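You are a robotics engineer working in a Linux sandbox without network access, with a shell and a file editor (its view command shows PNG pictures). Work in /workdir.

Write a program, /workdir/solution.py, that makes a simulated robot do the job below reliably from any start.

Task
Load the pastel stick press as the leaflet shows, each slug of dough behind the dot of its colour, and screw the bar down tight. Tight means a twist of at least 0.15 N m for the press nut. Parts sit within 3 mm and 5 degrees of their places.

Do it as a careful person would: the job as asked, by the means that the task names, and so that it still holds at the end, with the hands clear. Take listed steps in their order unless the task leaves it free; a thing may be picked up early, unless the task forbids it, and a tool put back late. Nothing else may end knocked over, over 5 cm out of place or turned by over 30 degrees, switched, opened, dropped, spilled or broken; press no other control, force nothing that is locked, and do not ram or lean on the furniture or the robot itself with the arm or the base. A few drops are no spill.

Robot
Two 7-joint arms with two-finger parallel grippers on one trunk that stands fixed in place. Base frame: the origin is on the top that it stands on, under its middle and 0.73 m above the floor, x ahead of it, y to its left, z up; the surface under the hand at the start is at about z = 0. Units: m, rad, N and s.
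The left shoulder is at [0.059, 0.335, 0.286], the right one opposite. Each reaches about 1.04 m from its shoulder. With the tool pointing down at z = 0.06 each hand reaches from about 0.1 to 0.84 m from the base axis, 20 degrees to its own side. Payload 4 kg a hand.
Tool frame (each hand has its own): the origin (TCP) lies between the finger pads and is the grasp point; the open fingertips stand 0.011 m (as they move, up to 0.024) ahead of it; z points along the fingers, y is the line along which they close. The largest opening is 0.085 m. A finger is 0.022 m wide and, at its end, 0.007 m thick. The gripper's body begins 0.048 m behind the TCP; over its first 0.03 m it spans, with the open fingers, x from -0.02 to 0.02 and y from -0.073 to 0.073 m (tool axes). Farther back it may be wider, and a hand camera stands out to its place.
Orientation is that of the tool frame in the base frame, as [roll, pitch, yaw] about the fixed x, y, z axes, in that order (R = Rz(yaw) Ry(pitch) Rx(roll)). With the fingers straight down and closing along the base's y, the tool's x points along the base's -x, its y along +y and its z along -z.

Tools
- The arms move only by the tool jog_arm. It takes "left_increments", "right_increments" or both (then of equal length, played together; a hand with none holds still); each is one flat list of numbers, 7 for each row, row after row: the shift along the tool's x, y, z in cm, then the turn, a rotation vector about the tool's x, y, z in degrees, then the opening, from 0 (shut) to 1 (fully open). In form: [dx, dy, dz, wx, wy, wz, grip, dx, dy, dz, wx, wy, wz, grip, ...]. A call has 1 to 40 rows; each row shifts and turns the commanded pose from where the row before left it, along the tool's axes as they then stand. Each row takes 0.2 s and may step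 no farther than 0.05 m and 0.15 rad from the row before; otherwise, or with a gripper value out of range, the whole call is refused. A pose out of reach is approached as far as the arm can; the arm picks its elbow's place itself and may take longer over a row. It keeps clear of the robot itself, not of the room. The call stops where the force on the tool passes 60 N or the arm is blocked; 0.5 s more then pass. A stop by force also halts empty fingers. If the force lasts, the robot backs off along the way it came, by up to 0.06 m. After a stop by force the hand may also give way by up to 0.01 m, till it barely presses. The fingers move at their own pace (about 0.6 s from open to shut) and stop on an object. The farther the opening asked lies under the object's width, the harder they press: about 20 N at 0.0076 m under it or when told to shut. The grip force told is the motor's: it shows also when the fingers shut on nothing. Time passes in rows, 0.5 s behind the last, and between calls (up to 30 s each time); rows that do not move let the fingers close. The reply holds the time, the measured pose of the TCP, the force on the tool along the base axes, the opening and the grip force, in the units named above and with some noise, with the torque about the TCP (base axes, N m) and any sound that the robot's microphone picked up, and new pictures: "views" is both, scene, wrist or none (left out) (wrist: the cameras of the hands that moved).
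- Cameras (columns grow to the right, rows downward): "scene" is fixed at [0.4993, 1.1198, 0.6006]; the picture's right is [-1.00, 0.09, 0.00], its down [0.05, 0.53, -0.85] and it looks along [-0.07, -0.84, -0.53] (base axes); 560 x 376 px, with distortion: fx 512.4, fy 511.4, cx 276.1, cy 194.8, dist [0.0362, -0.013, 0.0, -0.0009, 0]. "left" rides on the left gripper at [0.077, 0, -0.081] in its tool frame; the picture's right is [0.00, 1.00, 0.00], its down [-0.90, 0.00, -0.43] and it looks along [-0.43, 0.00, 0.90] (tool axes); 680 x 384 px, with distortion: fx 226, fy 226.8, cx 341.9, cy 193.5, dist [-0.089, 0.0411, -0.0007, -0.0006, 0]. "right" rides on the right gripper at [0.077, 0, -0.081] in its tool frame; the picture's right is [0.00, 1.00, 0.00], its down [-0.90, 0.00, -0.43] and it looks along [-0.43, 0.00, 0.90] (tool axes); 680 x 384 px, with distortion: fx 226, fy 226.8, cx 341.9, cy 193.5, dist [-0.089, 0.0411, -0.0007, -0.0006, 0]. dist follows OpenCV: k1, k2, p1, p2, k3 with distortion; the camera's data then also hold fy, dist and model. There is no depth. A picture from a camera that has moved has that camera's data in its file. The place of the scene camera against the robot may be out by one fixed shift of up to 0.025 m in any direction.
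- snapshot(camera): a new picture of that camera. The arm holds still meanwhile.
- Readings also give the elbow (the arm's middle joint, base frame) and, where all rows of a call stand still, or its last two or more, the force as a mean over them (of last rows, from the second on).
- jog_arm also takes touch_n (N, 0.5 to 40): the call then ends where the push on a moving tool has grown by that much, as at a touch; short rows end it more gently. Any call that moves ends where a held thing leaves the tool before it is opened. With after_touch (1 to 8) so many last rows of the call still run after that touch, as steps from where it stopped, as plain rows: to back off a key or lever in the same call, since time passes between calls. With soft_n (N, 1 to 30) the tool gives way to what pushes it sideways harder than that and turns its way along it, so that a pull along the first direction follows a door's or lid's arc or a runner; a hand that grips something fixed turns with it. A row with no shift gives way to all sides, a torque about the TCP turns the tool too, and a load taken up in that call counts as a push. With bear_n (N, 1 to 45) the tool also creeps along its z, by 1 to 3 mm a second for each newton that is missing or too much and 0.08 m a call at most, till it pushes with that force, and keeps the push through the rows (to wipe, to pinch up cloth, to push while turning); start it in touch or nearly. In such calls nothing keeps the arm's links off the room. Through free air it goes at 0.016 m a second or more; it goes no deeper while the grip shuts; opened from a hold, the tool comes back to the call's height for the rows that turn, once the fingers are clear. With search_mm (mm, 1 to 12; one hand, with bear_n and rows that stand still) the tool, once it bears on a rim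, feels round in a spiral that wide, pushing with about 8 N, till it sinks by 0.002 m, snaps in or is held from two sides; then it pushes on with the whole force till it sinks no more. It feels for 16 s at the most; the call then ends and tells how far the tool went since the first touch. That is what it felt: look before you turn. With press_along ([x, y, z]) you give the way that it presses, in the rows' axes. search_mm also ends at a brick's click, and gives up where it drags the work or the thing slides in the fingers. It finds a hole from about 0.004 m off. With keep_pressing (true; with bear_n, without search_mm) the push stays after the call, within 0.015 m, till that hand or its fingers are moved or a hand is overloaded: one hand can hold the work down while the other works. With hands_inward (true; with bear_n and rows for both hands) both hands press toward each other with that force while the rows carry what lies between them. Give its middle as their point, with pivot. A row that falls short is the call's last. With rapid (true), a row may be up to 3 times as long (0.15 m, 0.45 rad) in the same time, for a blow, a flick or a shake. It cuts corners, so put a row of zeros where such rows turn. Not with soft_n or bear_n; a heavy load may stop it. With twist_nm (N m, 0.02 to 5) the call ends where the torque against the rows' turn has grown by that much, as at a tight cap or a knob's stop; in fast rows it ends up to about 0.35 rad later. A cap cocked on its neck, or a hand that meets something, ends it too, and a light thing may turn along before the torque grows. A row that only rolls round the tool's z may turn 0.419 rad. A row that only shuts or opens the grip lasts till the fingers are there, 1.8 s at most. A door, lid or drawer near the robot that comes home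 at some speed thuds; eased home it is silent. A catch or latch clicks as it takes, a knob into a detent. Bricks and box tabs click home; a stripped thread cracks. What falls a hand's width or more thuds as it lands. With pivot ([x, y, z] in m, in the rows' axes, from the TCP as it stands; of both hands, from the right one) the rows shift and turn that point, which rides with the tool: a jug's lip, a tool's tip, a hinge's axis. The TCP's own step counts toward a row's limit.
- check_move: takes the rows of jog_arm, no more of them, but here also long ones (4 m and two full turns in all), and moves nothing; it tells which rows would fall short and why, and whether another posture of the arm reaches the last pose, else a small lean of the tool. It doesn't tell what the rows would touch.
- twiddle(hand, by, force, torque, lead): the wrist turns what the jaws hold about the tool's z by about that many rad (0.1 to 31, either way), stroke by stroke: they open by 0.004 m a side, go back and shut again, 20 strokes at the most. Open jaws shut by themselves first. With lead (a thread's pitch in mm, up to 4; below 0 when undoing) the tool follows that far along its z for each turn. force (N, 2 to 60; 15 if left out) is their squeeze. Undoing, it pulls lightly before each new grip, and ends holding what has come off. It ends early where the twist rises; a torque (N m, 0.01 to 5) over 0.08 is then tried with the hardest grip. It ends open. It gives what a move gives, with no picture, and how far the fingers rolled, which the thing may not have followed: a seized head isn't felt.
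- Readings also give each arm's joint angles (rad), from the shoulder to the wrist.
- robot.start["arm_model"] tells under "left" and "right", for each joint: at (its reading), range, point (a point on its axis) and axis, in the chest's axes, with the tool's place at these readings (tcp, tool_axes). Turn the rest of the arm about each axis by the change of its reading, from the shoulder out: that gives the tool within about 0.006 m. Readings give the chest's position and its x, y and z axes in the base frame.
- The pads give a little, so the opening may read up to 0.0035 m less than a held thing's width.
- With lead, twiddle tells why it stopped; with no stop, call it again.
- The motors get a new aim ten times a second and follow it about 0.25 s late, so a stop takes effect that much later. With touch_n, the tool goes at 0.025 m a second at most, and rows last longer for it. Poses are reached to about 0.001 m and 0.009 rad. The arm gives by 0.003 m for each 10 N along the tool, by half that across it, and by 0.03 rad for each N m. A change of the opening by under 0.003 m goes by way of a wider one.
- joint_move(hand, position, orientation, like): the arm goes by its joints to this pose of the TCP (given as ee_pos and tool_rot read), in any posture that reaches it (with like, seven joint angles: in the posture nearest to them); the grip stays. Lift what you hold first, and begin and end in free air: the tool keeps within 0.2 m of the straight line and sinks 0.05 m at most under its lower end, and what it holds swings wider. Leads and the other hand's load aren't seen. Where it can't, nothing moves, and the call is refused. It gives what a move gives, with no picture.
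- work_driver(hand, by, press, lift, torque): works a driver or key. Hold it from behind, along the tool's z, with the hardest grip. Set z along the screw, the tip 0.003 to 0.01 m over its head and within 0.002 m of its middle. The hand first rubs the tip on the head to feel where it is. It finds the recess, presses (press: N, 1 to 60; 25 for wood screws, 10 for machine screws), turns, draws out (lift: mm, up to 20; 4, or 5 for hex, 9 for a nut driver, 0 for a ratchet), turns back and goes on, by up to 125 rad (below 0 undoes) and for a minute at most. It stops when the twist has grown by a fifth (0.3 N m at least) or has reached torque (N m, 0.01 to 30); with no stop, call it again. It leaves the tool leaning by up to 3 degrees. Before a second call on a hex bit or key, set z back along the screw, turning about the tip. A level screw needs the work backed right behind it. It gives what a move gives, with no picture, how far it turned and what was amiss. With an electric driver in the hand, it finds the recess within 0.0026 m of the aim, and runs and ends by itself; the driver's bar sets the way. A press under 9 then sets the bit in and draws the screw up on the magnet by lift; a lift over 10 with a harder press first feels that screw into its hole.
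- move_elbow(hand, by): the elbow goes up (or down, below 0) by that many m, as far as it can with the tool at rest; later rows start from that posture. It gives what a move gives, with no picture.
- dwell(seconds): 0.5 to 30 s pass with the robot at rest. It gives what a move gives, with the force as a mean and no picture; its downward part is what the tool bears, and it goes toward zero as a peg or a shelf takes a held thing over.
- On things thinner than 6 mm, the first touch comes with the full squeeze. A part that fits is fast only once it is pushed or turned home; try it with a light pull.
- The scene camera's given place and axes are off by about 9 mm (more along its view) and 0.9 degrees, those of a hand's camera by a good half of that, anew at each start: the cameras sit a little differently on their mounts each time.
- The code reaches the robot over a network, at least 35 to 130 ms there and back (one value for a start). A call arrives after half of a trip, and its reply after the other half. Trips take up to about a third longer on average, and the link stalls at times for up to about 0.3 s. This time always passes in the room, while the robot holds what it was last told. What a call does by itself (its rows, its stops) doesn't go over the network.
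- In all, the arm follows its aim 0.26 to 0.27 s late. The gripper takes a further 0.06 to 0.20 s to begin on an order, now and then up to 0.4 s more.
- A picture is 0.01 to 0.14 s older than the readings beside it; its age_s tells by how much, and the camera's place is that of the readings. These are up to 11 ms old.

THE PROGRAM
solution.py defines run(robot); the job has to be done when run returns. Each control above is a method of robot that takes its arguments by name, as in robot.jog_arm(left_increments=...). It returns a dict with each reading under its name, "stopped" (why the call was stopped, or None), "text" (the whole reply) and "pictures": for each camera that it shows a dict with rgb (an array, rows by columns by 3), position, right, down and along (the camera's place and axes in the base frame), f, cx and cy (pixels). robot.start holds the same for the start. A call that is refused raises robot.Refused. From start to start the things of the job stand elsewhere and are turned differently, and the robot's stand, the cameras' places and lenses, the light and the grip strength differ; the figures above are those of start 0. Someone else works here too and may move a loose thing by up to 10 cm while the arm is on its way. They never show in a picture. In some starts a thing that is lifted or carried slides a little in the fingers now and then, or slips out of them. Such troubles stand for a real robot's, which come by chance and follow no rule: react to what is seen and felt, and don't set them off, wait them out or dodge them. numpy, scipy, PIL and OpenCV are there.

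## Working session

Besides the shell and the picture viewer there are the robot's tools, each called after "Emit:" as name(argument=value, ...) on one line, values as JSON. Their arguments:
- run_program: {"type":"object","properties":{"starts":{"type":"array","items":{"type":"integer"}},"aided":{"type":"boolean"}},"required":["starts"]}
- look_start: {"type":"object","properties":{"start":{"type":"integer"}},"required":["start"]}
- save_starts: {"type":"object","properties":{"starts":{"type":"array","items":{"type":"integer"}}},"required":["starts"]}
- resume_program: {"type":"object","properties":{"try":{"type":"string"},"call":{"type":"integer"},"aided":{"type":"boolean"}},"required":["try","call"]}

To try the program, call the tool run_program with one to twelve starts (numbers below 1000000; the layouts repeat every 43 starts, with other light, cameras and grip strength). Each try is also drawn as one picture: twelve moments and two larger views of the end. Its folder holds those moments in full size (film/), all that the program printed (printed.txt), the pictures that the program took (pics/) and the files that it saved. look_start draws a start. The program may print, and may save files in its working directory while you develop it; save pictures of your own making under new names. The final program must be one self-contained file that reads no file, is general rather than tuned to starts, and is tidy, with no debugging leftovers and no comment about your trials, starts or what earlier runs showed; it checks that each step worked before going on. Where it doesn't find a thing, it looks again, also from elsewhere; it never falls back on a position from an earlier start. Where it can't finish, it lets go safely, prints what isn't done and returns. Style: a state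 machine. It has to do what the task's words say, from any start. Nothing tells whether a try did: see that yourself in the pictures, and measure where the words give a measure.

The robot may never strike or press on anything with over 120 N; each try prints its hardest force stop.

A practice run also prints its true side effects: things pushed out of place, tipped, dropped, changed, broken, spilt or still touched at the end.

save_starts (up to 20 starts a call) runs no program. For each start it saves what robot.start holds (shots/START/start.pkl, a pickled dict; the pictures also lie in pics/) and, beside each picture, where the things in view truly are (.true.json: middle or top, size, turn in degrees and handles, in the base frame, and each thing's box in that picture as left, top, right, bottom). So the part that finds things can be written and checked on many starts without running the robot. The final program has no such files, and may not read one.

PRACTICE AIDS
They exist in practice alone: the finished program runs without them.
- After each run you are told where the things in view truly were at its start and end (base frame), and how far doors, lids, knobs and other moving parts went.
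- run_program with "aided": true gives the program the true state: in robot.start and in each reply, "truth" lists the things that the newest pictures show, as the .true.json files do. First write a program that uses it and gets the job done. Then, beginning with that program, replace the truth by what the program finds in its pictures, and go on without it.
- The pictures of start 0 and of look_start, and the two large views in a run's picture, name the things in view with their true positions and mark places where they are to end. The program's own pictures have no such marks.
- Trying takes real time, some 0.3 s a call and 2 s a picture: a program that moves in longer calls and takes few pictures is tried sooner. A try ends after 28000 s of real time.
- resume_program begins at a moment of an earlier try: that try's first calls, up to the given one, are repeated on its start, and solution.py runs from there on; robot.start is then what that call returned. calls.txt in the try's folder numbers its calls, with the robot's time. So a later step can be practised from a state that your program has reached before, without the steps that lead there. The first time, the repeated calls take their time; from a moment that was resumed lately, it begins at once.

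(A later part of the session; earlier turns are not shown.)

```bash
cd /workdir; cat dev/src/19_bench.py dev/src/20_arm.py
```

```text
# ---------------------------------------------------------------- what is known of the bench

CLEARLY, FAINTLY = 0.43, 0.24          # scores at which a thing counts as seen
FLAT_STOCK = [([BASE], 1), ([LEAFLET], 1), ([PLATE], 1), ([BAR], 1), (RACKS, 3)]
ROUND_STOCK = [(slug, 1) for slug in SLUGS] + [(NUT, 2), (RAMMER, 5), (TUBE, 5)]


def ranked(things):
    return sorted(things, key=lambda thing: -thing.score)


class Bench:
    """The bench top and the things on it."""

    def __init__(self):
        self.frame = level_pose(0, 0)
        self.low, self.high = vec(-2000, -2000), vec(2000, 2000)
        self.things = []
        self.seated = {}               # for each step that is done, its part on the press
        self.phantoms = []             # places where a closer look showed nothing

    def every(self, *shapes):
        return [thing for thing in self.things if thing.shape in shapes]

    def loose(self, *shapes):
        return [thing for thing in self.every(*shapes) if thing not in self.seated.values()]

    def besides(self, *things):
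        return [thing for thing in self.things if thing not in things]

    @property
    def base(self):
        for base in self.every(BASE):
            return base
        raise Trouble("the press base is not in view")

    def overhang(self, points):
        """How far points lie beyond each of the bench's four sides."""
        local = self.frame.inner(points)[..., :2]
        return np.concatenate([local - self.high, self.low - local], -1)

    def trace_outline(self, views):
        """Finds the bench's sides, and gives the middle of the racks on it."""
        chart = Chart(views, vec(400, 0, 0), 2000, 5)
        labels, _ = ndimage.label(ndimage.binary_opening(likeness(chart.tones, "bench") > 0.5, iterations=2))
        top = ndimage.binary_fill_holes(np.isin(labels, np.flatnonzero(np.bincount(labels.ravel()) > 400)[1:]))
        if not top.any():
            raise Trouble("the bench is not in view")
        rim = ndimage.binary_dilation(top) & ~ndimage.binary_erosion(top)
        self.frame = level_pose(0, 0, 0, np.angle(np.sum((chart.grain[rim] @ (1, 1j)) ** 2)) / 4)
        local = self.frame.inner(chart.points[top])[:, :2]
        self.low, self.high = local.min(0), local.max(0)
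        wood = ndimage.binary_opening(likeness(chart.tones, "wood") > 0.5, iterations=2)
        wood &= self.overhang(chart.points).max(-1) < -20
        return chart.points[wood if wood.any() else top].mean(0)

    def spots(self, centre, size, step):
        """Points on the bench top in a square about centre, but for those behind the leaflet."""
        span = np.arange(-size / 2, size / 2 + 1, step)
        spots = (at_height(centre, 0) + np.stack(np.meshgrid(span, span, [0.0]), -1)).reshape(-1, 3)
        for leaflet in self.every(LEAFLET):
            along, _, before = leaflet.pose.inner(spots).T
            spots = spots[(before > 0) | (np.abs(along) > LEAFLET.length / 2)]
        return spots[self.overhang(spots).max(-1) < 10]

    def ground(self, points):
        """The height on which a thing would rest at each of the points."""
        heights = np.zeros(points.shape[:-1])
        for thing in self.every(BASE, PLATE, BAR, *RACKS):
            local = np.abs(thing.pose.inner(points))
            over = (local[..., 0] < thing.shape.length / 2) & (local[..., 1] < thing.shape.width / 2)
            heights = np.maximum(heights, over * (thing.pose.at[2] + thing.shape.solids[0, 6]))
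        return heights

    def room(self, points):
        """The distance from each point to the nearest thing; nothing off the bench."""
        nearest = np.min([thing.distance(points) for thing in self.things], 0)
        return nearest * (self.overhang(points).max(-1) < 10)

    def resting_places(self, shape, centre, size, toppled):
        """Middles and axes with which a round part could rest in a square about centre."""
        spots = self.spots(centre, size, 6 if toppled else 4)
        holes = np.reshape([hole for rack in self.every(*RACKS) for hole in rack.pose.outer(RACK_HOLES)
                            if np.abs(hole - centre)[:2].max() < size / 2 + 10 and shape is not NUT], (-1, 3))
        firm = spots[norm((spots[:, None] - holes)[..., :2]).min(1, initial=99) > 10]
        standing = np.vstack([firm + np.outer(self.ground(firm), UP), holes]) + UP * shape.height / 2
        middles, axes = [], []
        for axis in (UP, -UP)[:1 + shape.headed]:
            middles.append(standing)
            axes.append(np.tile(axis, (len(standing), 1)))
        along, slopes = np.linspace(-0.49, 0.49, 7)[:, None] * shape.height, vec(0, -1, 1, -2, 2, -3, 3, -4, 4) / 8
        for direction in heading(np.arange(0, 360 if shape.headed else 180, 18) * DEG) if toppled else ():
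            props = self.ground(spots + along[..., None] * direction) + shape.radius(along + shape.height / 2)
            heights = np.array([(props - slope * along).max(0) for slope in slopes])
            middles.append(spots + np.outer(heights.min(0), UP))
            axes.append(unit(direction + np.outer(slopes[heights.argmin(0)], UP)))
        middles, axes = np.vstack(middles), np.vstack(axes)
        free = self.room(middles) > 4
        return middles[free], axes[free]

    def round_candidates(self, shape, views, centre, size, toppled=False):
        """Round parts of this shape that show near centre and are not yet known, the likeliest first."""
        middles, axes = self.resting_places(shape, centre, size, toppled)
        scores = np.zeros(len(middles))
        for first in range(0, len(middles), 8000):
            batch = slice(first, first + 8000)
            scores[batch] = resemblance(shape, middles[batch], axes[batch], views) * self.credit(middles[batch])
        best = peaks(np.c_[middles, 25 * axes], scores, (3 + int(size / 120)) * (1 + (toppled or shape.headed)), 20)
        found = climb(shape, middles[best], axes[best], views, self.every(LEAFLET), toppled) if best else []
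        for thing in found:
            thing.score *= self.credit(thing.middle)
        return ranked(thing for thing in found if self.has_room_for(thing))

    def credit(self, places):
        """Less than 1 where a closer look or a grasp has already shown nothing."""
        return 0.8 ** sum(norm(places - phantom) < 15 for phantom in self.phantoms)

    def discard(self, thing):
        self.things.remove(thing)
        self.phantoms.append(thing.middle)

    def has_room_for(self, thing):
        core = thing.balls[:, :3]
        return core[:, 2].min() > -4 and all(np.mean(other.distance(core) < 0) < 0.2 for other in self.things)

    def flat_candidates(self, shapes, views, chart, count):
        """Flat things of these like shapes that show on the chart and are not yet known, the likeliest first."""
        found = []
        for guess in flat_guesses(shapes[0], chart, count):
            for shape in shapes:
                for yaw in (0, PI) if shape in RACKS else (0,):
                    thing = Thing(shape, guess.pose @ level_pose(0, 0, 0, yaw))
                    fit([thing], views, play=3 * LEVEL_PLAY, reach=6)
                    thing.score = outline_match(thing, views) * guess.score ** 0.3
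                    found.append(thing)
        return ranked(found)

    def adopt(self, candidates, count, least=FAINTLY):
        """Takes up to count of the best candidates as real, where no other thing is."""
        full = len(self.things) + count
        for thing in ranked(candidates):
            if len(self.things) < full and thing.score >= least and self.has_room_for(thing):
                self.things.append(thing)

    def take_stock(self, views, centre, size):
        """Looks in a square about centre for every thing that is not known."""
        chart = Chart(views, at_height(centre, 12), size, 3)
        for shapes, count in FLAT_STOCK:
            if missing := count - len(self.every(*shapes)):
                self.adopt(self.flat_candidates(shapes, views, chart, count + 2), missing, 0.33)
        for shape, count in ROUND_STOCK:
            candidates = []
            for toppled, least in ((False, CLEARLY), (True, FAINTLY)):
                if missing := count - len(self.every(shape)):
                    candidates += self.round_candidates(shape, views, centre, size, toppled)
                    self.adopt(candidates, missing, least)

    def examine(self, shape, views, centre, size, toppled):
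        """Like round_candidates, but for close views: each part is fitted, and its outline counts too."""
        found = self.round_candidates(shape, views, centre, size, toppled)
        for thing in found:
            fit([thing], views, self.things, LOOSE_PLAY if toppled else LEVEL_PLAY, reach=3)
            thing.score = np.sqrt(thing.score * max(outline_match(thing, views, self.things), 0))
        return ranked(thing for thing in found if self.has_room_for(thing))

    def sightings(self, thing, views):
        """Where the views show a thing that is left out of the known ones: at its place, then ever farther off."""
        if thing.shape.round:
            yield self.examine(thing.shape, views, thing.middle, 32, False)
            if not thing.upright:
                yield self.examine(thing.shape, views, thing.middle, 32, True)
            for toppled in (False, True):
                yield [other for other in self.examine(thing.shape, views, thing.middle, 240, toppled) if other.score > CLEARLY]
        else:
            for moved in (False, True):
                chart = Chart(views, at_height(thing.middle, 12), 520) if moved else None
                found = self.flat_candidates([thing.shape], views, chart, 2) if moved else [copy(thing)]
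                for other in found:
                    fit([other], views, self.things)
                    other.score = 0.85 * outline_match(other, views, self.things)
                yield found

    def refind(self, thing, views):
        """Measures a thing again, also if it has been moved. Gives whether it was seen."""
        self.things.remove(thing)
        found = []
        for more in self.sightings(thing, views):
            found = ranked(found + more)
            if found and found[0].score > CLEARLY:
                break
        self.things.append(thing)
        if not found or found[0].score < FAINTLY:
            return False
        for part in self.seated.values() if thing.shape is BASE else ():
            part.pose = found[0].pose @ thing.pose.inverse() @ part.pose
        thing.pose, thing.score = found[0].pose, max(found[0].score, thing.score)
        return True

    def calibrate(self, lens, views, centre):
        """Learns how a camera sits on its hand from the base, which must show in one place in all its views."""
        for base in flat_guesses(BASE, Chart(views, at_height(centre, DECK), 1100, 3), 4):
            lens.error = np.zeros(9)
            if [fit([base], views, lens=lens, reach=reach) for reach in (10, 8, 6, 4)][-1] > 0.6:
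                self.things = [base]
                return
        lens.error = np.zeros(9)
        raise Trouble("the press base is not in view")

    def shows(self, thing, views):
        """Whether the views show the thing just where it is thought to be."""
        least = 0.36 if thing.shape.clear else 0.42 if thing.shape.round else 0.6
        return outline_match(thing, views, self.things) > least

    def check_seat(self, step, views, height=None):
        """Notes and gives whether the views show the step's part in its place on the press."""
        self.things = self.besides(self.seated.pop(step, None))
        part = Thing(step.shape, self.base.pose @ level_pose(step.x, 0, height or step.seat))
        part.score = outline_match(part, views, self.things)
        if step.shape in SLUGS:
            top = part.pose.outer(patch(6, 6) + UP * step.shape.height)
            part.score = min(likeness(sample(view.tones, view.pixels(top)), step.shape.colour).mean()
                             + (view.cover(top).min() == 0) for view in views) * (part.score > 0.2)
        if part.score > 0.3:
            self.things.append(part)
            self.seated[step] = part
        return step in self.seated

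    def changes(self, views, earlier):
        return []

# ---------------------------------------------------------------- the arms

UPPER_ARM, FOREARM, WRIST_TO_TCP = 421.0, 314.3, 309.5
REACH_MIN, REACH_MAX = 255.0, 724.0       # shoulder to wrist
SWING_RADIUS = 265.0                      # the wrist passes its own shoulder at least this far off
ROLL_MARGIN = 20 * DEG                    # kept from the ends of the last joint


class Arm:
    """One arm: its readings, the pose it was last told, and what it can reach."""

    def __init__(self, link, name):
        self.link, self.name = link, name
        model = link.robot.start["arm_model"][name]
        chest = vec(*link.robot.start["chest position"])
        self.shoulder = 1000 * (chest + vec(*model["point"][0][:2], model["point"][1][2]))
        self.mirror = -np.sign(model["axis"][0][2])
        self.aim = self.pose
        self.home = self.folded(bearing(self.aim.at - self.shoulder))
        self.opening = self.gap
        self.lens, self.calibrated = Lens(), False
        self.first_view = View(link.pictures[name], self.lens, self.pose, self.gap)
        self.load = None               # what the hand holds, in the tool frame

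    def reading(self, key):
        return self.link.readings[f"{self.name}_{key}"]

    @property
    def pose(self):
        return Pose(1000 * vec(*self.reading("ee_pos")),
                    Rotation.from_euler("xyz", self.reading("tool_rot")).as_matrix())

    @property
    def gap(self):
        return 1000 * self.reading("finger_gap")

    # -- reach

    @staticmethod
    def wrist(pose):
        return pose.at - WRIST_TO_TCP * pose.axes[:, 2]

    def elbow(self, pose):
        """Where the elbow is when it stands upright over the line to the wrist."""
        span = self.wrist(pose) - self.shoulder
        length = np.clip(norm(span), 150.0, UPPER_ARM + FOREARM - 0.1)
        along = (length ** 2 + UPPER_ARM ** 2 - FOREARM ** 2) / (2 * length)
        ahead = unit(span)
        return self.shoulder + along * ahead + np.sqrt(UPPER_ARM ** 2 - along ** 2) * unit(UP - ahead[2] * ahead)

    def posture(self, pose):
        """The joint angles that reach pose with the elbow upright."""
        wrist, elbow = self.wrist(pose), self.elbow(pose)
        azimuth = bearing(wrist - self.shoulder)
        upper, fore = (np.arctan2(v @ heading(azimuth), v[2]) for v in (elbow - self.shoulder, wrist - elbow))
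        fore = upper + (fore - upper) % (2 * PI)
        rest = (yawed(azimuth) @ turn(vec(0, fore, 0))).T @ pose.axes
        twist = wrap(np.arctan2(rest[1, 2], rest[0, 2]), PI)
        rest = yawed(-twist) @ rest
        bend = np.arctan2(rest[0, 2], rest[2, 2])
        roll = bearing((turn(vec(0, -bend, 0)) @ rest)[:, 0])
        m = self.mirror
        return vec(-m * azimuth, upper, 0, fore - upper, -m * twist, bend, m * wrap(roll - PI))

    def reaches(self, pose):
        if not REACH_MIN <= norm(self.wrist(pose) - self.shoulder) <= REACH_MAX:
            return False
        joints = np.abs(self.posture(pose))
        return joints[1] < 2.1 and joints[4] < 1.25 and joints[5] < 1.95 and joints[6] < PI - ROLL_MARGIN

    def drawn_in(self, pose):
        """The pose, shifted level toward the shoulder as far as is needed to reach it."""
        span = self.wrist(pose) - self.shoulder
        excess = norm(span[:2]) - np.sqrt(REACH_MAX ** 2 - span[2] ** 2)
        return pose.shifted(-max(excess, 0) * heading(bearing(span)))

    def folded(self, azimuth):
        """A pose high up and close to the shoulder."""
        return Pose(at_height(self.shoulder + 200 * heading(azimuth), 420), tool_axes(azimuth + PI))

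    def swing(self, start, end):
        """Poses from start to end that pass round the shoulder and keep off the last joint's stop."""
        ends = []
        for pose in (start, end):
            wrist = self.wrist(pose) - self.shoulder
            lean, yaw = lean_and_yaw(pose.axes)
            roll = -self.mirror * self.posture(pose)[6]
            facing = roll + wrap(yaw - bearing(wrist) - PI - roll)
            ends.append(np.r_[wrist, yawed(-bearing(wrist)) @ lean, facing, min(norm(wrist[:2]), SWING_RADIUS)])
        fine = []
        for share in np.linspace(0, 1, 3 + int(norm(end.at - start.at) / 15 + 8 * abs(ends[1][6] - ends[0][6])))[1:-1]:
            mix = ends[0] + share * (ends[1] - ends[0])
            azimuth = bearing(mix[:3])
            wrist = heading(azimuth) * max(norm(mix[:2]), mix[7]) + UP * mix[2]
            axes = yawed(azimuth) @ turn(mix[3:6]) @ tool_axes(mix[6] + PI)
            fine.append(Pose(self.shoulder + wrist + WRIST_TO_TCP * axes[:, 2], axes))
        return fine + [end]

    def balls(self, poses, gap, load=None):
        """For each pose, the centres of balls that fill the arm, the hand and its load; and their radii."""
        hand = hand_balls(round(gap))
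        hand = hand + np.outer(np.clip(-0.06 * hand[:, 2], 0, 8), (0, 0, 0, 1))
        hand = np.vstack([hand, load.balls]) if load else hand
        centres = [np.vstack([pose.outer(hand[:, :3]), np.linspace([self.wrist(pose), self.shoulder], self.elbow(pose), 7)[1:].reshape(-1, 3)])
                   for pose in poses]
        return np.array(centres), np.r_[hand[:, 3], np.full(12, 50.0)]

    # -- moves

    def rows(self, path):
        rows, last = [], self.aim
        for goal in path:
            for pose in straight(last, goal, 49.0, 0.148):
                step = last.inverse() @ pose
                grip = np.clip(self.opening / FULL_GAP, 0, 1)
                rows.append((pose, [*(step.at / 10), *(turn_of(step.axes) / DEG), grip]))
                last = pose
        return rows

    def increments(self, rows):
        return {f"{self.name}_increments": [float(value) for _, row in rows for value in row]}

    def follow(self, path, look=False, **options):
        """Moves along the poses. Gives whether a touch ended the move; any other stop is a Trouble."""
        rows = self.rows(path)
        for first in range(0, len(rows), 40):
            batch = rows[first:first + 40]
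            views = "wrist" if look and first + 40 >= len(rows) else "none"
            reply = self.link.call("jog_arm", views=views, **self.increments(batch), **options)
            fault = reply["stopped"] or next((text for key, text in reply.items() if "out of reach" in key), None)
            settled = len(batch) > 3 and norm(batch[-1][0].at - batch[-3][0].at) < 11
            self.aim = self.pose if fault or "soft_n" in options else batch[-1][0].toward(self.pose, 0.5 * settled)
            if fault and "as was asked" in fault:
                return True
            if fault:
                raise Trouble(f"the {self.name} arm stopped: {fault}")
        return False

    def move(self, pose, pace=44.0, ease=2.0, **options):
        return self.follow(paced(self.aim, [pose], pace, min(pace, ease)), **options)

    def can_move(self, pose):
        reply = self.link.call("check_move", **self.increments(self.rows([pose])))
        return not any("fall short" in key for key in reply)

    def set_opening(self, gap):
        self.opening = gap
        self.follow([self.aim] * 2)

    def twiddle(self, angle, torque, lead):
        """Turns what is between the fingers. Gives how far, and whether the twist has risen to the torque."""
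        reply = self.link.call("twiddle", hand=self.name, by=angle, force=15, torque=torque, lead=lead)
        self.aim = self.pose
        return abs(reply.get("fingers rolled", 0)), "rose to the torque" in (reply["stopped"] or "")

    def view(self):
        """The picture that came with the last move, or a new one."""
        if self.name not in self.link.pictures:
            self.follow([self.aim], look=True)
        return View(self.link.pictures[self.name], self.lens, self.pose, self.gap, copy(self.load))

    @property
    def askew(self):
        """Whether the elbow has wandered from upright."""
        return (norm(1000 * vec(*self.reading("elbow")) - self.elbow(self.aim)) > 90
                or np.abs(self.posture(self.aim) - self.reading("joint angles"))[4:].max() > 0.3)

    def straighten(self):
        """Brings the elbow back upright if it has wandered; the hand must be in free air."""
        if not self.askew:
            return
        with suppress(Trouble):
            self.link.call("joint_move", hand=self.name, position=list(self.aim.at / 1000), like=list(self.posture(self.aim)),
                           orientation=list(Rotation.from_matrix(self.aim.axes).as_euler("xyz")))
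            self.aim = self.pose


class Link:
    """The robot's controls, with the newest readings and pictures."""

    def __init__(self, robot):
        self.robot = robot
        self.readings = dict(robot.start)
        self.pictures = robot.start["pictures"]

    def call(self, control, **arguments):
        try:
            reply = getattr(self.robot, control)(**arguments)
        except self.robot.Refused as refusal:
            raise Trouble(f"{control} was refused: {refusal}") from refusal
        self.readings.update(reply)
        self.pictures = reply.get("pictures", {})
        return reply
```

```bash
cd /workdir; cat dev/src/25_plan.py; cat dev/hooks.py dev/harness.py
```

```text
# ---------------------------------------------------------------- planning

BITES = {TUBE: 24.0, PLATE: 8.0, RAMMER: 17.0, BAR: 11.5, NUT: 11.0, **dict.fromkeys(SLUGS, 14.0)}    # fingers' overlap
PITCHES = vec(0, -12, 12, -24, 24, -35, 35, -45, 45, -56, 56) * DEG
SPINS = np.arange(0, 360, 15) * DEG
STEEPEST = -0.5                        # the fingers point down by at least this much
AMPLE = 30.0                           # more clearance than this is not worked out
PEDESTAL = Shape("pedestal", "", [rod(48, 0, 200)])
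TRUNK = Thing(Shape("trunk", "", [rod(55, 0, 650)]), level_pose(0, 0))


@dataclass
class Plan:
    """How one part is to be picked up and where it is to be put."""
    arm: Arm
    grasp: Pose
    load: Thing        # the part in the tool frame
    width: float
    opening: float
    cost: float
    goal: Pose = None  # of the part
    staged: bool = False               # whether the goal is on the bench
    doubted: bool = False              # whether the part has been measured twice


def cheapest(plans):
    return min(filter(None, plans), key=lambda plan: plan.cost, default=None)


class Planner:
    """Chooses grasps, ways and viewpoints that are in reach and clear of all that is known."""

    def __init__(self, bench, arms):
        self.bench, self.arms = bench, arms
        self.shunned = []              # poses of the hand that have given trouble
        self.used_eyes = []

    def clearance(self, arm, poses, gap, load=None, ignore=(), alone=False):
        """For each pose, how far the arm and its load keep from all else; alone leaves out the other arm."""
        centres, radii = arm.balls(poses, gap, load)
        radii = np.broadcast_to(radii, centres.shape[:2])
        room = (self.leeway() - self.bench.overhang(centres)).min(-1)
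        room[:, -12:] = np.inf
        room[centres[..., 2] < radii + 0.5] = 0
        body = [TRUNK] + [Thing(PEDESTAL, level_pose(*each.shoulder[:2])) for each in self.arms]
        for thing in self.bench.besides(*ignore) + body:
            near = norm(centres - thing.middle) < thing.shape.extent + radii + AMPLE
            room[near] = np.minimum(room[near], thing.distance(centres[near]))
        for other in () if alone else set(self.arms) - {arm}:
            (places,), sizes = other.balls([other.aim], other.gap)
            bulky = radii > 15
            apart = norm(centres[bulky][:, None] - places) - sizes - 25
            room[bulky] = np.minimum(room[bulky], apart.min(1))
        return np.minimum((room - radii).min(1), AMPLE)

    def leeway(self):
        """How far a hand may pass beyond each side of the bench; it keeps off the side behind the leaflet."""
        sides = heading(bearing(self.bench.frame.axes[:, 0]) + np.arange(4) * PI / 2)
        for leaflet in self.bench.every(LEAFLET):
            return np.where(sides @ leaflet.axis < -0.6, -15.0, 160.0)
        return np.full(4, 130.0)

    def dislike(self, pose):
        return sum(15 for bad in self.shunned if norm(bad.at - pose.at) < 40 and bad.angle_to(pose) < 0.45)

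    # -- grasps

    @staticmethod
    def end_holds(part, pitch):
        """Holds on the part's upper end, with the fingers at this pitch to its axis: spot, axes, width and cost."""
        shape = part.shape
        depth = BITES[shape] - 8
        for end, height in ((np.eye(3), shape.height - depth), (turn(vec(PI, 0, 0)), depth)):
            frame = part.pose.axes @ end
            if frame[2, 2] < (0.5 if shape.headed and height == depth else -0.4):
                continue
            if not shape.round:
                yield from ((part.pose.outer(vec(x, 0, height)), frame @ tool_axes(spin, pitch), shape.width, abs(x) / 10)
                            for spin in (0, PI) for x in range(-45, 46, 15))
                continue
            frame = frame @ yawed(bearing(frame[2]))
            height = max(height, 7.0)
            yield from ((part.pose.outer(UP * height), frame @ tool_axes(spin, pitch), 2 * shape.radius(height), 0)
                        for spin in SPINS)

    @staticmethod
    def body_holds(part, pitch):
        """Holds from above on a toppled part: across it, or on both its ends."""
        shape = part.shape
        side = unit(np.cross(UP, part.axis))
        frame = np.array([part.axis, side, np.cross(part.axis, side)]).T
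        for flip in (0, PI):
            for share in (0.2, 0.5, 0.85) if not shape.headed else (0.3, 0.7, 0.85):
                height = share * shape.height
                yield part.pose.outer(UP * height), frame @ tool_axes(flip, pitch), 2 * shape.radius(height), 4 * abs(share - 0.5)
            for off in (0, -6, 6):
                yield part.middle + off * side, frame @ tool_axes(flip + PI / 2, pitch), shape.height, 6 + abs(off) / 2

    def grasps(self, arm, part, holds):
        """Those of the holds that this arm can take, the easiest first."""
        shape, plans = part.shape, []
        for spot, axes, width, cost in holds:
            grasp = Pose(spot - (fingertip(width) - 8) * axes[:, 2], axes)
            corners = grasp.outer(np.array([(a, b * (width / 2 + 11), fingertip(width)) for a in (-11, 11) for b in (-1, 1)]))
            floor = np.minimum(self.bench.ground(corners), spot[2] - 5) if shape.round else 0.0
            lift = max(0.0, np.max(floor + 2 - corners[:, 2]))
            grasp = grasp.shifted(UP * lift)
            if lift < 9 and axes[2, 2] < STEEPEST and arm.reaches(grasp) and arm.reaches(grasp.shifted(UP * 100)):
                held = grasp.inverse() @ part.pose
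                if not shape.headed and held.axes[2, 2] > 0:
                    held = held @ Pose(UP * shape.height, turn(vec(PI, 0, 0)))
                cost += lift / 2 + self.dislike(grasp) + self.strain(arm, grasp) + 0.8 * arm.aim.angle_to(grasp)
                plans.append(Plan(arm, grasp, Thing(shape, held), width, width, cost))
        options = []
        for width in {plan.width for plan in plans}:
            alike = [plan for plan in plans if plan.width == width]
            for spare in (12.0, 7.0, 3.5):
                rooms = self.clearance(arm, [plan.grasp for plan in alike], width + 2 * spare, ignore=[part], alone=True)
                options += [replace(plan, opening=width + 2 * spare, cost=plan.cost + 30 / min(room, spare))
                            for plan, room in zip(alike, rooms) if room > 1]
        return sorted(options, key=lambda plan: plan.cost)

    @staticmethod
    def strain(arm, pose):
        """Grows as a pose nears the limits of the arm."""
        span, joints = norm(arm.wrist(pose) - arm.shoulder), np.abs(arm.posture(pose))
        return max(0, span - 690, 290 - span) / 8 + 8 * max(0, joints[6] - 2.4) + 2 * joints[4]

    def puttings(self, plan, goal, part):
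        """The plan completed with each turn of the goal in which the hand can put its load there."""
        arm, options = plan.arm, []
        for spin in SPINS if plan.load.shape.round else (0, PI):
            turned = Pose(goal.at, yawed(spin) @ goal.axes)
            pose = turned @ plan.load.pose.inverse()
            if pose.axes[2, 2] < STEEPEST and arm.reaches(pose) and arm.reaches(Pose(at_height(pose.at, 185), pose.axes)):
                cost = self.dislike(pose) + self.strain(arm, pose) + 0.2 * abs(arm.posture(pose)[6] - arm.posture(plan.grasp)[6])
                cost += 2 * abs(pose.axes[:, 1] @ self.bench.base.pose.axes[:, 0])       # fingers beside the row of studs
                if turned.axes[2, 2] < 0.2:
                    cost += self.regrasp_cost(turned)
                options.append((turned, pose, cost))
        rooms = self.clearance(arm, [pose for _, pose, _ in options], plan.width + 10, None, [part], True) if options else []
        return [replace(plan, goal=turned, cost=plan.cost + cost + 30 / min(room, 10))
                for (turned, _, cost), room in zip(options, rooms) if room > 1]

    def regrasp_cost(self, pose):
        """How awkward it would be for the working arm to come at the top end of a part that lies so."""
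        out, axis = at_height(pose.at - self.arms[0].shoulder, 0), pose.axes[:, 2]
        return 15 * norm(np.cross(unit(out), axis)) + max(abs(norm(out + 230 * axis) - 520) - 120, 0) / 5

    def transfer(self, part, holds, goals):
        """The best plan to take the part by one of holds(part, pitch) and bring it to one of goals(plan), or None."""
        best = None
        for rank, arm in enumerate(self.arms):
            for pitch in PITCHES:
                toll = 35 * rank + abs(pitch) / DEG / 5
                if best and best.cost < toll + 6:
                    break
                for plan in self.grasps(arm, part, holds(part, pitch))[:1 if part.upright else 4]:
                    plan.cost += toll
                    options = [option for goal in goals(plan) for option in self.puttings(plan, goal, part)]
                    best = cheapest([best, *options])
        return best

    def free_spots(self, near):
        """A few clear places on the bench, in easy reach of the working arm."""
        spots = self.bench.spots(near, 1000, 20)
        span = norm((spots - self.arms[0].shoulder)[:, :2])
        merit = 40 + np.minimum(self.bench.room(spots + UP * 8), 80) - norm(spots - near) / 20
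        merit *= (span > 290) & (span < 620) & (self.bench.overhang(spots).max(-1) < -70) & (norm(spots) > 200)
        return spots[peaks(spots, merit, 4, 80)]

    @staticmethod
    def laid(plan, spot):
        """The pose in which the plan's load lies on its side at the spot, with the hand as upright as may be."""
        shape, axis = plan.load.shape, plan.load.axis
        tipped = 20 * DEG * (shape is NUT)             # a nut would roll: it is let fall on its hub
        up = unit(-UP + axis[2] * axis) * np.cos(tipped) + axis * np.sin(tipped)
        axes = TOOL_DOWN @ turn(turn_between(up, -UP)) @ plan.load.pose.axes
        return Pose(spot + UP * (shape.width / 2 + 4 + 25 * tipped) - axes @ shape.middle, axes)

    def plan(self, part, step):
        """Straight onto the press where that is possible; else to a place on the bench that brings it nearer."""
        if part.upright or not part.shape.round:
            plan = self.transfer(part, self.end_holds, lambda _: [self.bench.base.pose @ level_pose(step.x, 0, step.release)])
            if plan or not part.shape.round:
                return plan
        spots = self.free_spots(part.middle)
        plan = self.transfer(part, self.end_holds, lambda _: [level_pose(*spot[:2], 3) for spot in spots])
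        if not part.upright and (not plan or plan.cost > 40):
            holds = self.end_holds if part.axis[2] < -0.8 else self.body_holds
            other = self.transfer(part, holds, lambda plan: [self.laid(plan, spot) for spot in spots])
            plan = cheapest([plan, other and replace(other, cost=other.cost + 25)])
        return plan and replace(plan, staged=True, cost=plan.cost + 30)

    def shelving(self, plan, part):
        """A plan to put the held part back on the bench, or None."""
        goals = [plan.grasp @ plan.load.pose]
        if part.shape.round:
            goals = [Pose(at_height(spot, plan.goal.at[2] if plan.staged else 3), plan.goal.axes)
                     for spot in self.free_spots(plan.arm.aim.at)]
        return cheapest(option for goal in goals for option in self.puttings(replace(plan, staged=True), goal, part))

    def nut_grip(self, nut):
        """The arm and the pose with which to turn a nut, wound back so that the wrist has room for its strokes."""
        options = []
        for rank, arm in enumerate(self.arms):
            at = nut.pose.at + UP * (NUT.height - BITES[NUT] + 1 + fingertip(NUT.width))
            pose = Pose(at, tool_axes(bearing(at - arm.shoulder) + 1.5 * PI))
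            span = norm(arm.wrist(pose.shifted(UP * 15)) - arm.shoulder)
            options.append((max(span - REACH_MAX, REACH_MIN - span, 0) + rank + self.dislike(pose), arm, pose))
        return min(options, key=lambda option: option[0])[1:]

    # -- ways

    def route(self, arm, goal):
        """The lowest clear way from where the hand is to the goal."""
        start, ways = arm.aim, []
        gap = max(arm.gap, arm.opening)
        enough = min(14, self.clearance(arm, [start, goal], gap, arm.load).min() - 1)
        hanging = 25 if not arm.load else 25 + arm.load.shape.height - BITES[arm.load.shape]
        for height in hanging + vec(80, 110, 150, 190, 240, 300, 360):
            ends = [Pose(at_height(pose.at, max(height, pose.at[2])), pose.axes) for pose in (start, goal)]
            way = [arm.drawn_in(pose) for pose in [ends[0], *arm.swing(*ends)]]
            room = self.clearance(arm, way, gap, arm.load).min()
            if room >= enough:
                return way + [goal]
            ways.append((room, way))
        room, way = max(ways, key=lambda option: option[0])
        if room < 2:
            raise Trouble(f"the {arm.name} hand has no clear way")
        return way + [goal]

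    def parking(self, arm, away_from):
        """A pose high over the bench, out of the way."""
        poses = [arm.folded(azimuth) for azimuth in np.arange(-100, 101, 10) * DEG]
        rooms = self.clearance(arm, poses, FULL_GAP, alone=True)
        return max(zip(poses, rooms), key=lambda option: norm(option[0].at - away_from) + 30 * option[1])[0]

    # -- viewpoints

    def circuit(self, arm, target):
        """Poses that show the target from all round."""
        facings = bearing(target - arm.shoulder) + vec(40, 135, 225, 320) * DEG
        return self.tour(arm, [pose for yaw in facings for pose in self.viewpoints(arm, target, tool_axes(yaw), [(0, 26)])])

    @staticmethod
    def tour(arm, poses):
        """The poses in an order that saves the arm some way."""
        tour, poses = [arm.aim], list(poses)
        while poses:
            here = arm.posture(tour[-1])
            tour.append(poses.pop(np.argmin([norm(arm.posture(pose) - here) for pose in poses])))
        return tour[1:]

    def stations(self, arm, spots, count, centre, within):
        """Poses high over the bench and near centre that together show the spots best, away from those used before."""
        camera = arm.first_view
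        poses = [Pose(at_height(arm.shoulder + radius * heading(azimuth), 325), tool_axes(azimuth + roll))
                 for radius in (290, 400, 510, 620) for azimuth in np.arange(-PI / 2, PI / 2, 90 / radius)
                 for roll in vec(35, 90, 180, 270, 325) * DEG]
        poses = [pose for pose in poses if norm((pose.at - centre)[:2]) < within]
        poses = [pose for pose, room in zip(poses, self.clearance(arm, poses, FULL_GAP))
                 if room > 15 and not self.dislike(pose)]
        cameras = [camera.taken_from(pose) for pose in poses]
        covers, eyes = np.array([each.cover(spots) for each in cameras]), np.array([each.eye.at for each in cameras])
        fresh = np.prod([np.where(norm(eyes - eye) < 40, 0.7, 1) for eye in self.used_eyes], 0) * np.ones(len(poses))
        chosen, total = [], 1.0
        for _ in range(min(count, len(poses))):
            best = np.argmax(fresh * (covers / total ** 2).sum(1))
            chosen.append(poses[best])
            self.used_eyes.append(eyes[best])
            total = total + covers[best]
            fresh *= np.minimum(norm(eyes - eyes[best]) / 150, 1)
        return self.tour(arm, chosen)

    def viewpoints(self, arm, target, axes, sights):
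        """Poses with about these axes that show the target from close by, along each (sideways, forward) sight."""
        chosen = []
        for sideways, forward in sights:
            options = []
            for distance in (175, 215, 260, 320):
                for share in (1, 0.6, 0.25):
                    for pitch in (0, -0.3, 0.3):
                        leaning = axes @ turn(vec(0, pitch, 0))
                        sight = unit(vec(-np.tan(forward * DEG), np.tan(share * sideways * DEG), 1))
                        pose = Pose(target - leaning @ (CAMERA_MOUNT.at + distance * sight), leaning)
                        if pose.at[2] > 105 and leaning[2, 2] < -0.6 and arm.reaches(pose):
                            options.append((distance / 100 + 2 * (1 - share) + 2 * abs(pitch) + self.dislike(pose), pose))
            poses = [pose for _, pose in sorted(options, key=lambda option: option[0])]
            rooms = self.clearance(arm, poses, arm.opening, arm.load) if poses else []
            chosen += [pose for pose, room in zip(poses, rooms) if room > 14][:1]
        return chosen


import sys as _sys
np.set_printoptions(suppress=True,linewidth=200,precision=1)
cv2.setNumThreads(1)
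_G={}
def _true(thing,mid=None):
    mid=thing.middle if mid is None else mid;k=thing.shape.name.split()[-1]
    T=[t for t in _G['rec'].truth or [] if k in t['name']]
    if not T: return ''
    t=min(T,key=lambda t:norm(1000*vec(*t['centre'])-mid));return f"err{mid-1000*vec(*t['centre'])}"+(f" tilt{t['tilt']}" if t['tilt'] else '')
def _after(cls,name,f):
    g=getattr(cls,name)
    def h(s,*a,**k):
        r=g(s,*a,**k);f(s,r,*a,**k);return r
    setattr(cls,name,h)
def _state(name):
    g=getattr(Job,name)
    def h(s):
        R=_G['rec'];P(f'[{R.n} {R.clock:.0f}s r{_time.time()-R.t0:.0f}] {name.upper()}',s.step.name if s.step and name!='choose' else '')
        try: r=g(s)
        except (Trouble,R.Refused) as e: P(f'!!! [{R.n}] {name} {s.step and s.step.name}:',e);raise
        if name=='survey':
            for t in s.bench.loose(BASE,LEAFLET,PLATE,BAR,*RACKS,*SLUGS,NUT,RAMMER,TUBE): P('    ',t.shape.name,t.middle,round(t.score,2),'' if t.upright else t.axis,_true(t))
            P('    lens',s.arm.lens.error,s.bench.low,s.bench.high)
        if name=='calibrate': P('    lens',s.arm.lens.error,_true(s.bench.base))
        if name=='locate' and s.plan: p=s.plan;P('   plan',p.arm.name,p.grasp.at,'pitch',round(np.arcsin(p.grasp.axes[2,0])/DEG),'open',p.opening,'cost',round(p.cost),'STAGED'*p.staged)
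        if name=='pick' and s.arm.load: a=s.arm;P('   held gap',round(a.gap,1),a.load.pose.at,_true(a.load,a.pose.outer(a.load.middle)))
        return r
    setattr(Job,name,h)
for _s in State:
    if _s is not State.DONE: _state(_s.name.lower())
_after(Bench,'refind',lambda s,r,t,v,*a:P('   refind',t.shape.name,r,t.middle,round(t.score,2),_true(t)))
_after(Job,'align',lambda s,r,p:P('   aligned',_G['rec'].n,(s.arm.pose@s.arm.load.pose).at-p.at,'aim',s.arm.aim.at-s.arm.pose.at,_true(s.arm.load,s.arm.pose.outer(s.arm.load.middle))))
_after(Arm,'move',lambda s,r,p,**k:'touch_n' in k and P('   touch',r,s.pose.at-p.at,'foot',s.load and round((s.pose@s.load.pose).at[2],1),'F',s.reading('force')))
_ALL=[BASE,PLATE,BAR,LEAFLET,*RACKS,TUBE,RAMMER,NUT,*SLUGS];_SN=open('snap.pkl','wb')
def _t(t): return t and (_ALL.index(t.shape),t.pose.at,t.pose.axes,t.score)
def _snap(tag,views,part=None):
    j=_G['job'];b=j.bench
    _pickle.dump(dict(tag=tag,step=j.step and j.step.name,views=[(getattr(v,'n',None),_t(v.load)) for v in views],arm=j.arm.name,lens=j.arm.lens.error,things=[_t(t) for t in b.things],seated=[t in b.seated.values() for t in b.things],part=_t(part),index=b.things.index(part) if part in b.things else None,load=_t(j.arm.load),outline=(b.frame.axes,b.low,b.high)),_SN);_SN.flush()
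def _before(cls,name,f):
    g=getattr(cls,name)
    def h(s,*a,**k):
        f(s,*a,**k);return g(s,*a,**k)
    setattr(cls,name,h)
_after(Arm,'view',lambda s,r:setattr(r,'n',_G['rec'].i))
_after(View,'renewed',lambda s,r:setattr(r,'n',s.n))
_before(Bench,'refind',lambda s,t,v,*a:_snap('refind',v,t))
_before(Bench,'shows',lambda s,t,v:_snap('moved',v,t))
_before(Bench,'check_seat',lambda s,st,v,h=None:_snap('sits',v,Thing(st.shape,s.base.pose@level_pose(st.x,0,h or st.seat))))
_before(Bench,'take_stock',lambda s,v,*a:_snap('stock',v))
_before(Bench,'changes',lambda s,v,e:_snap('changes',v+e))
_before(Bench,'examine',lambda s,sh,v,c,size,t:size==60 and _snap('examine',v,Thing(sh,Pose(c-sh.middle,np.eye(3)))))
_after(Bench,'examine',lambda s,r,sh,v,c,size,t:size==60 and P('   examine',c,len(v),[(x.middle,x.axis,round(x.score,2),_true(x)) for x in r[:1]]))
_after(Bench,'shows',lambda s,r,t,v:r or P('   DOUBT',round(outline_match(t,v,s.things),2),_true(t)))
_after(Bench,'check_seat',lambda s,r,st,v,h=None:P('   seat',st.name,len(v),r and round(s.seated[st].score,2)))
_after(Arm,'twiddle',lambda s,r,*a:P('   twiddle',a,r,s.pose.at,s.reading('joint angles')))
def run(robot):
    _G['rec']=R=_Rec(robot)
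    try: _G['job']=Job(R);_G['job'].run()
    except Exception: P(_tb.format_exc());print(_tb.format_exc()[-600:])
    P('END',R.n,R.clock,round(_time.time()-R.t0))


# ======== development harness (not part of the final program)
import pickle as _pickle, time as _time, traceback as _tb
_LOG = open('log.txt', 'w')
def P(*a): print(*a, file=_LOG, flush=True)
class _Rec:
    def __init__(s, robot):
        s.r = robot; s.Refused = robot.Refused; s.start = robot.start; s.f = open('rec.pkl', 'wb'); s.n = 0; s.i = -1
        s.truth = robot.start.get('truth'); s.t0 = _time.time(); s.clock = 0
        s.save('start', {}, robot.start)
    def save(s, name, kw, r):
        s.i += 1
        if isinstance(r, dict):
            r = dict(r); r['pictures'] = {c: dict(p, rgb=cv2.imencode('.png', p['rgb'])[1]) for c, p in r.get('pictures', {}).items()}
        _pickle.dump((name, kw, r), s.f); s.f.flush()
        if s.f.tell() > 35e6: s.k = getattr(s, 'k', 0) + 1; s.f = open(f'rec{s.k}.pkl', 'wb')
    def __getattr__(s, name):
        if name == 'k': raise AttributeError
        def call(**kw):
            try: r = getattr(s.r, name)(**kw)
            except s.Refused as e:
                s.save(name, kw, str(e)); P('REFUSED', name, e); raise
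            s.n += 1; s.save(name, kw, r); s.truth = r.get('truth', s.truth); s.clock = r.get('clock', s.clock)
            odd = [l for l in r['text'].split('\n') if not l.startswith(('left_', 'right_', 'clock', 'chest', 'left joints', 'right joints', 'every row', 'truth')) and 'as was asked' not in l and l and l != 'taken']
            if odd: P(f'  [{s.n} {name}]', odd)
            return r
        return call
```

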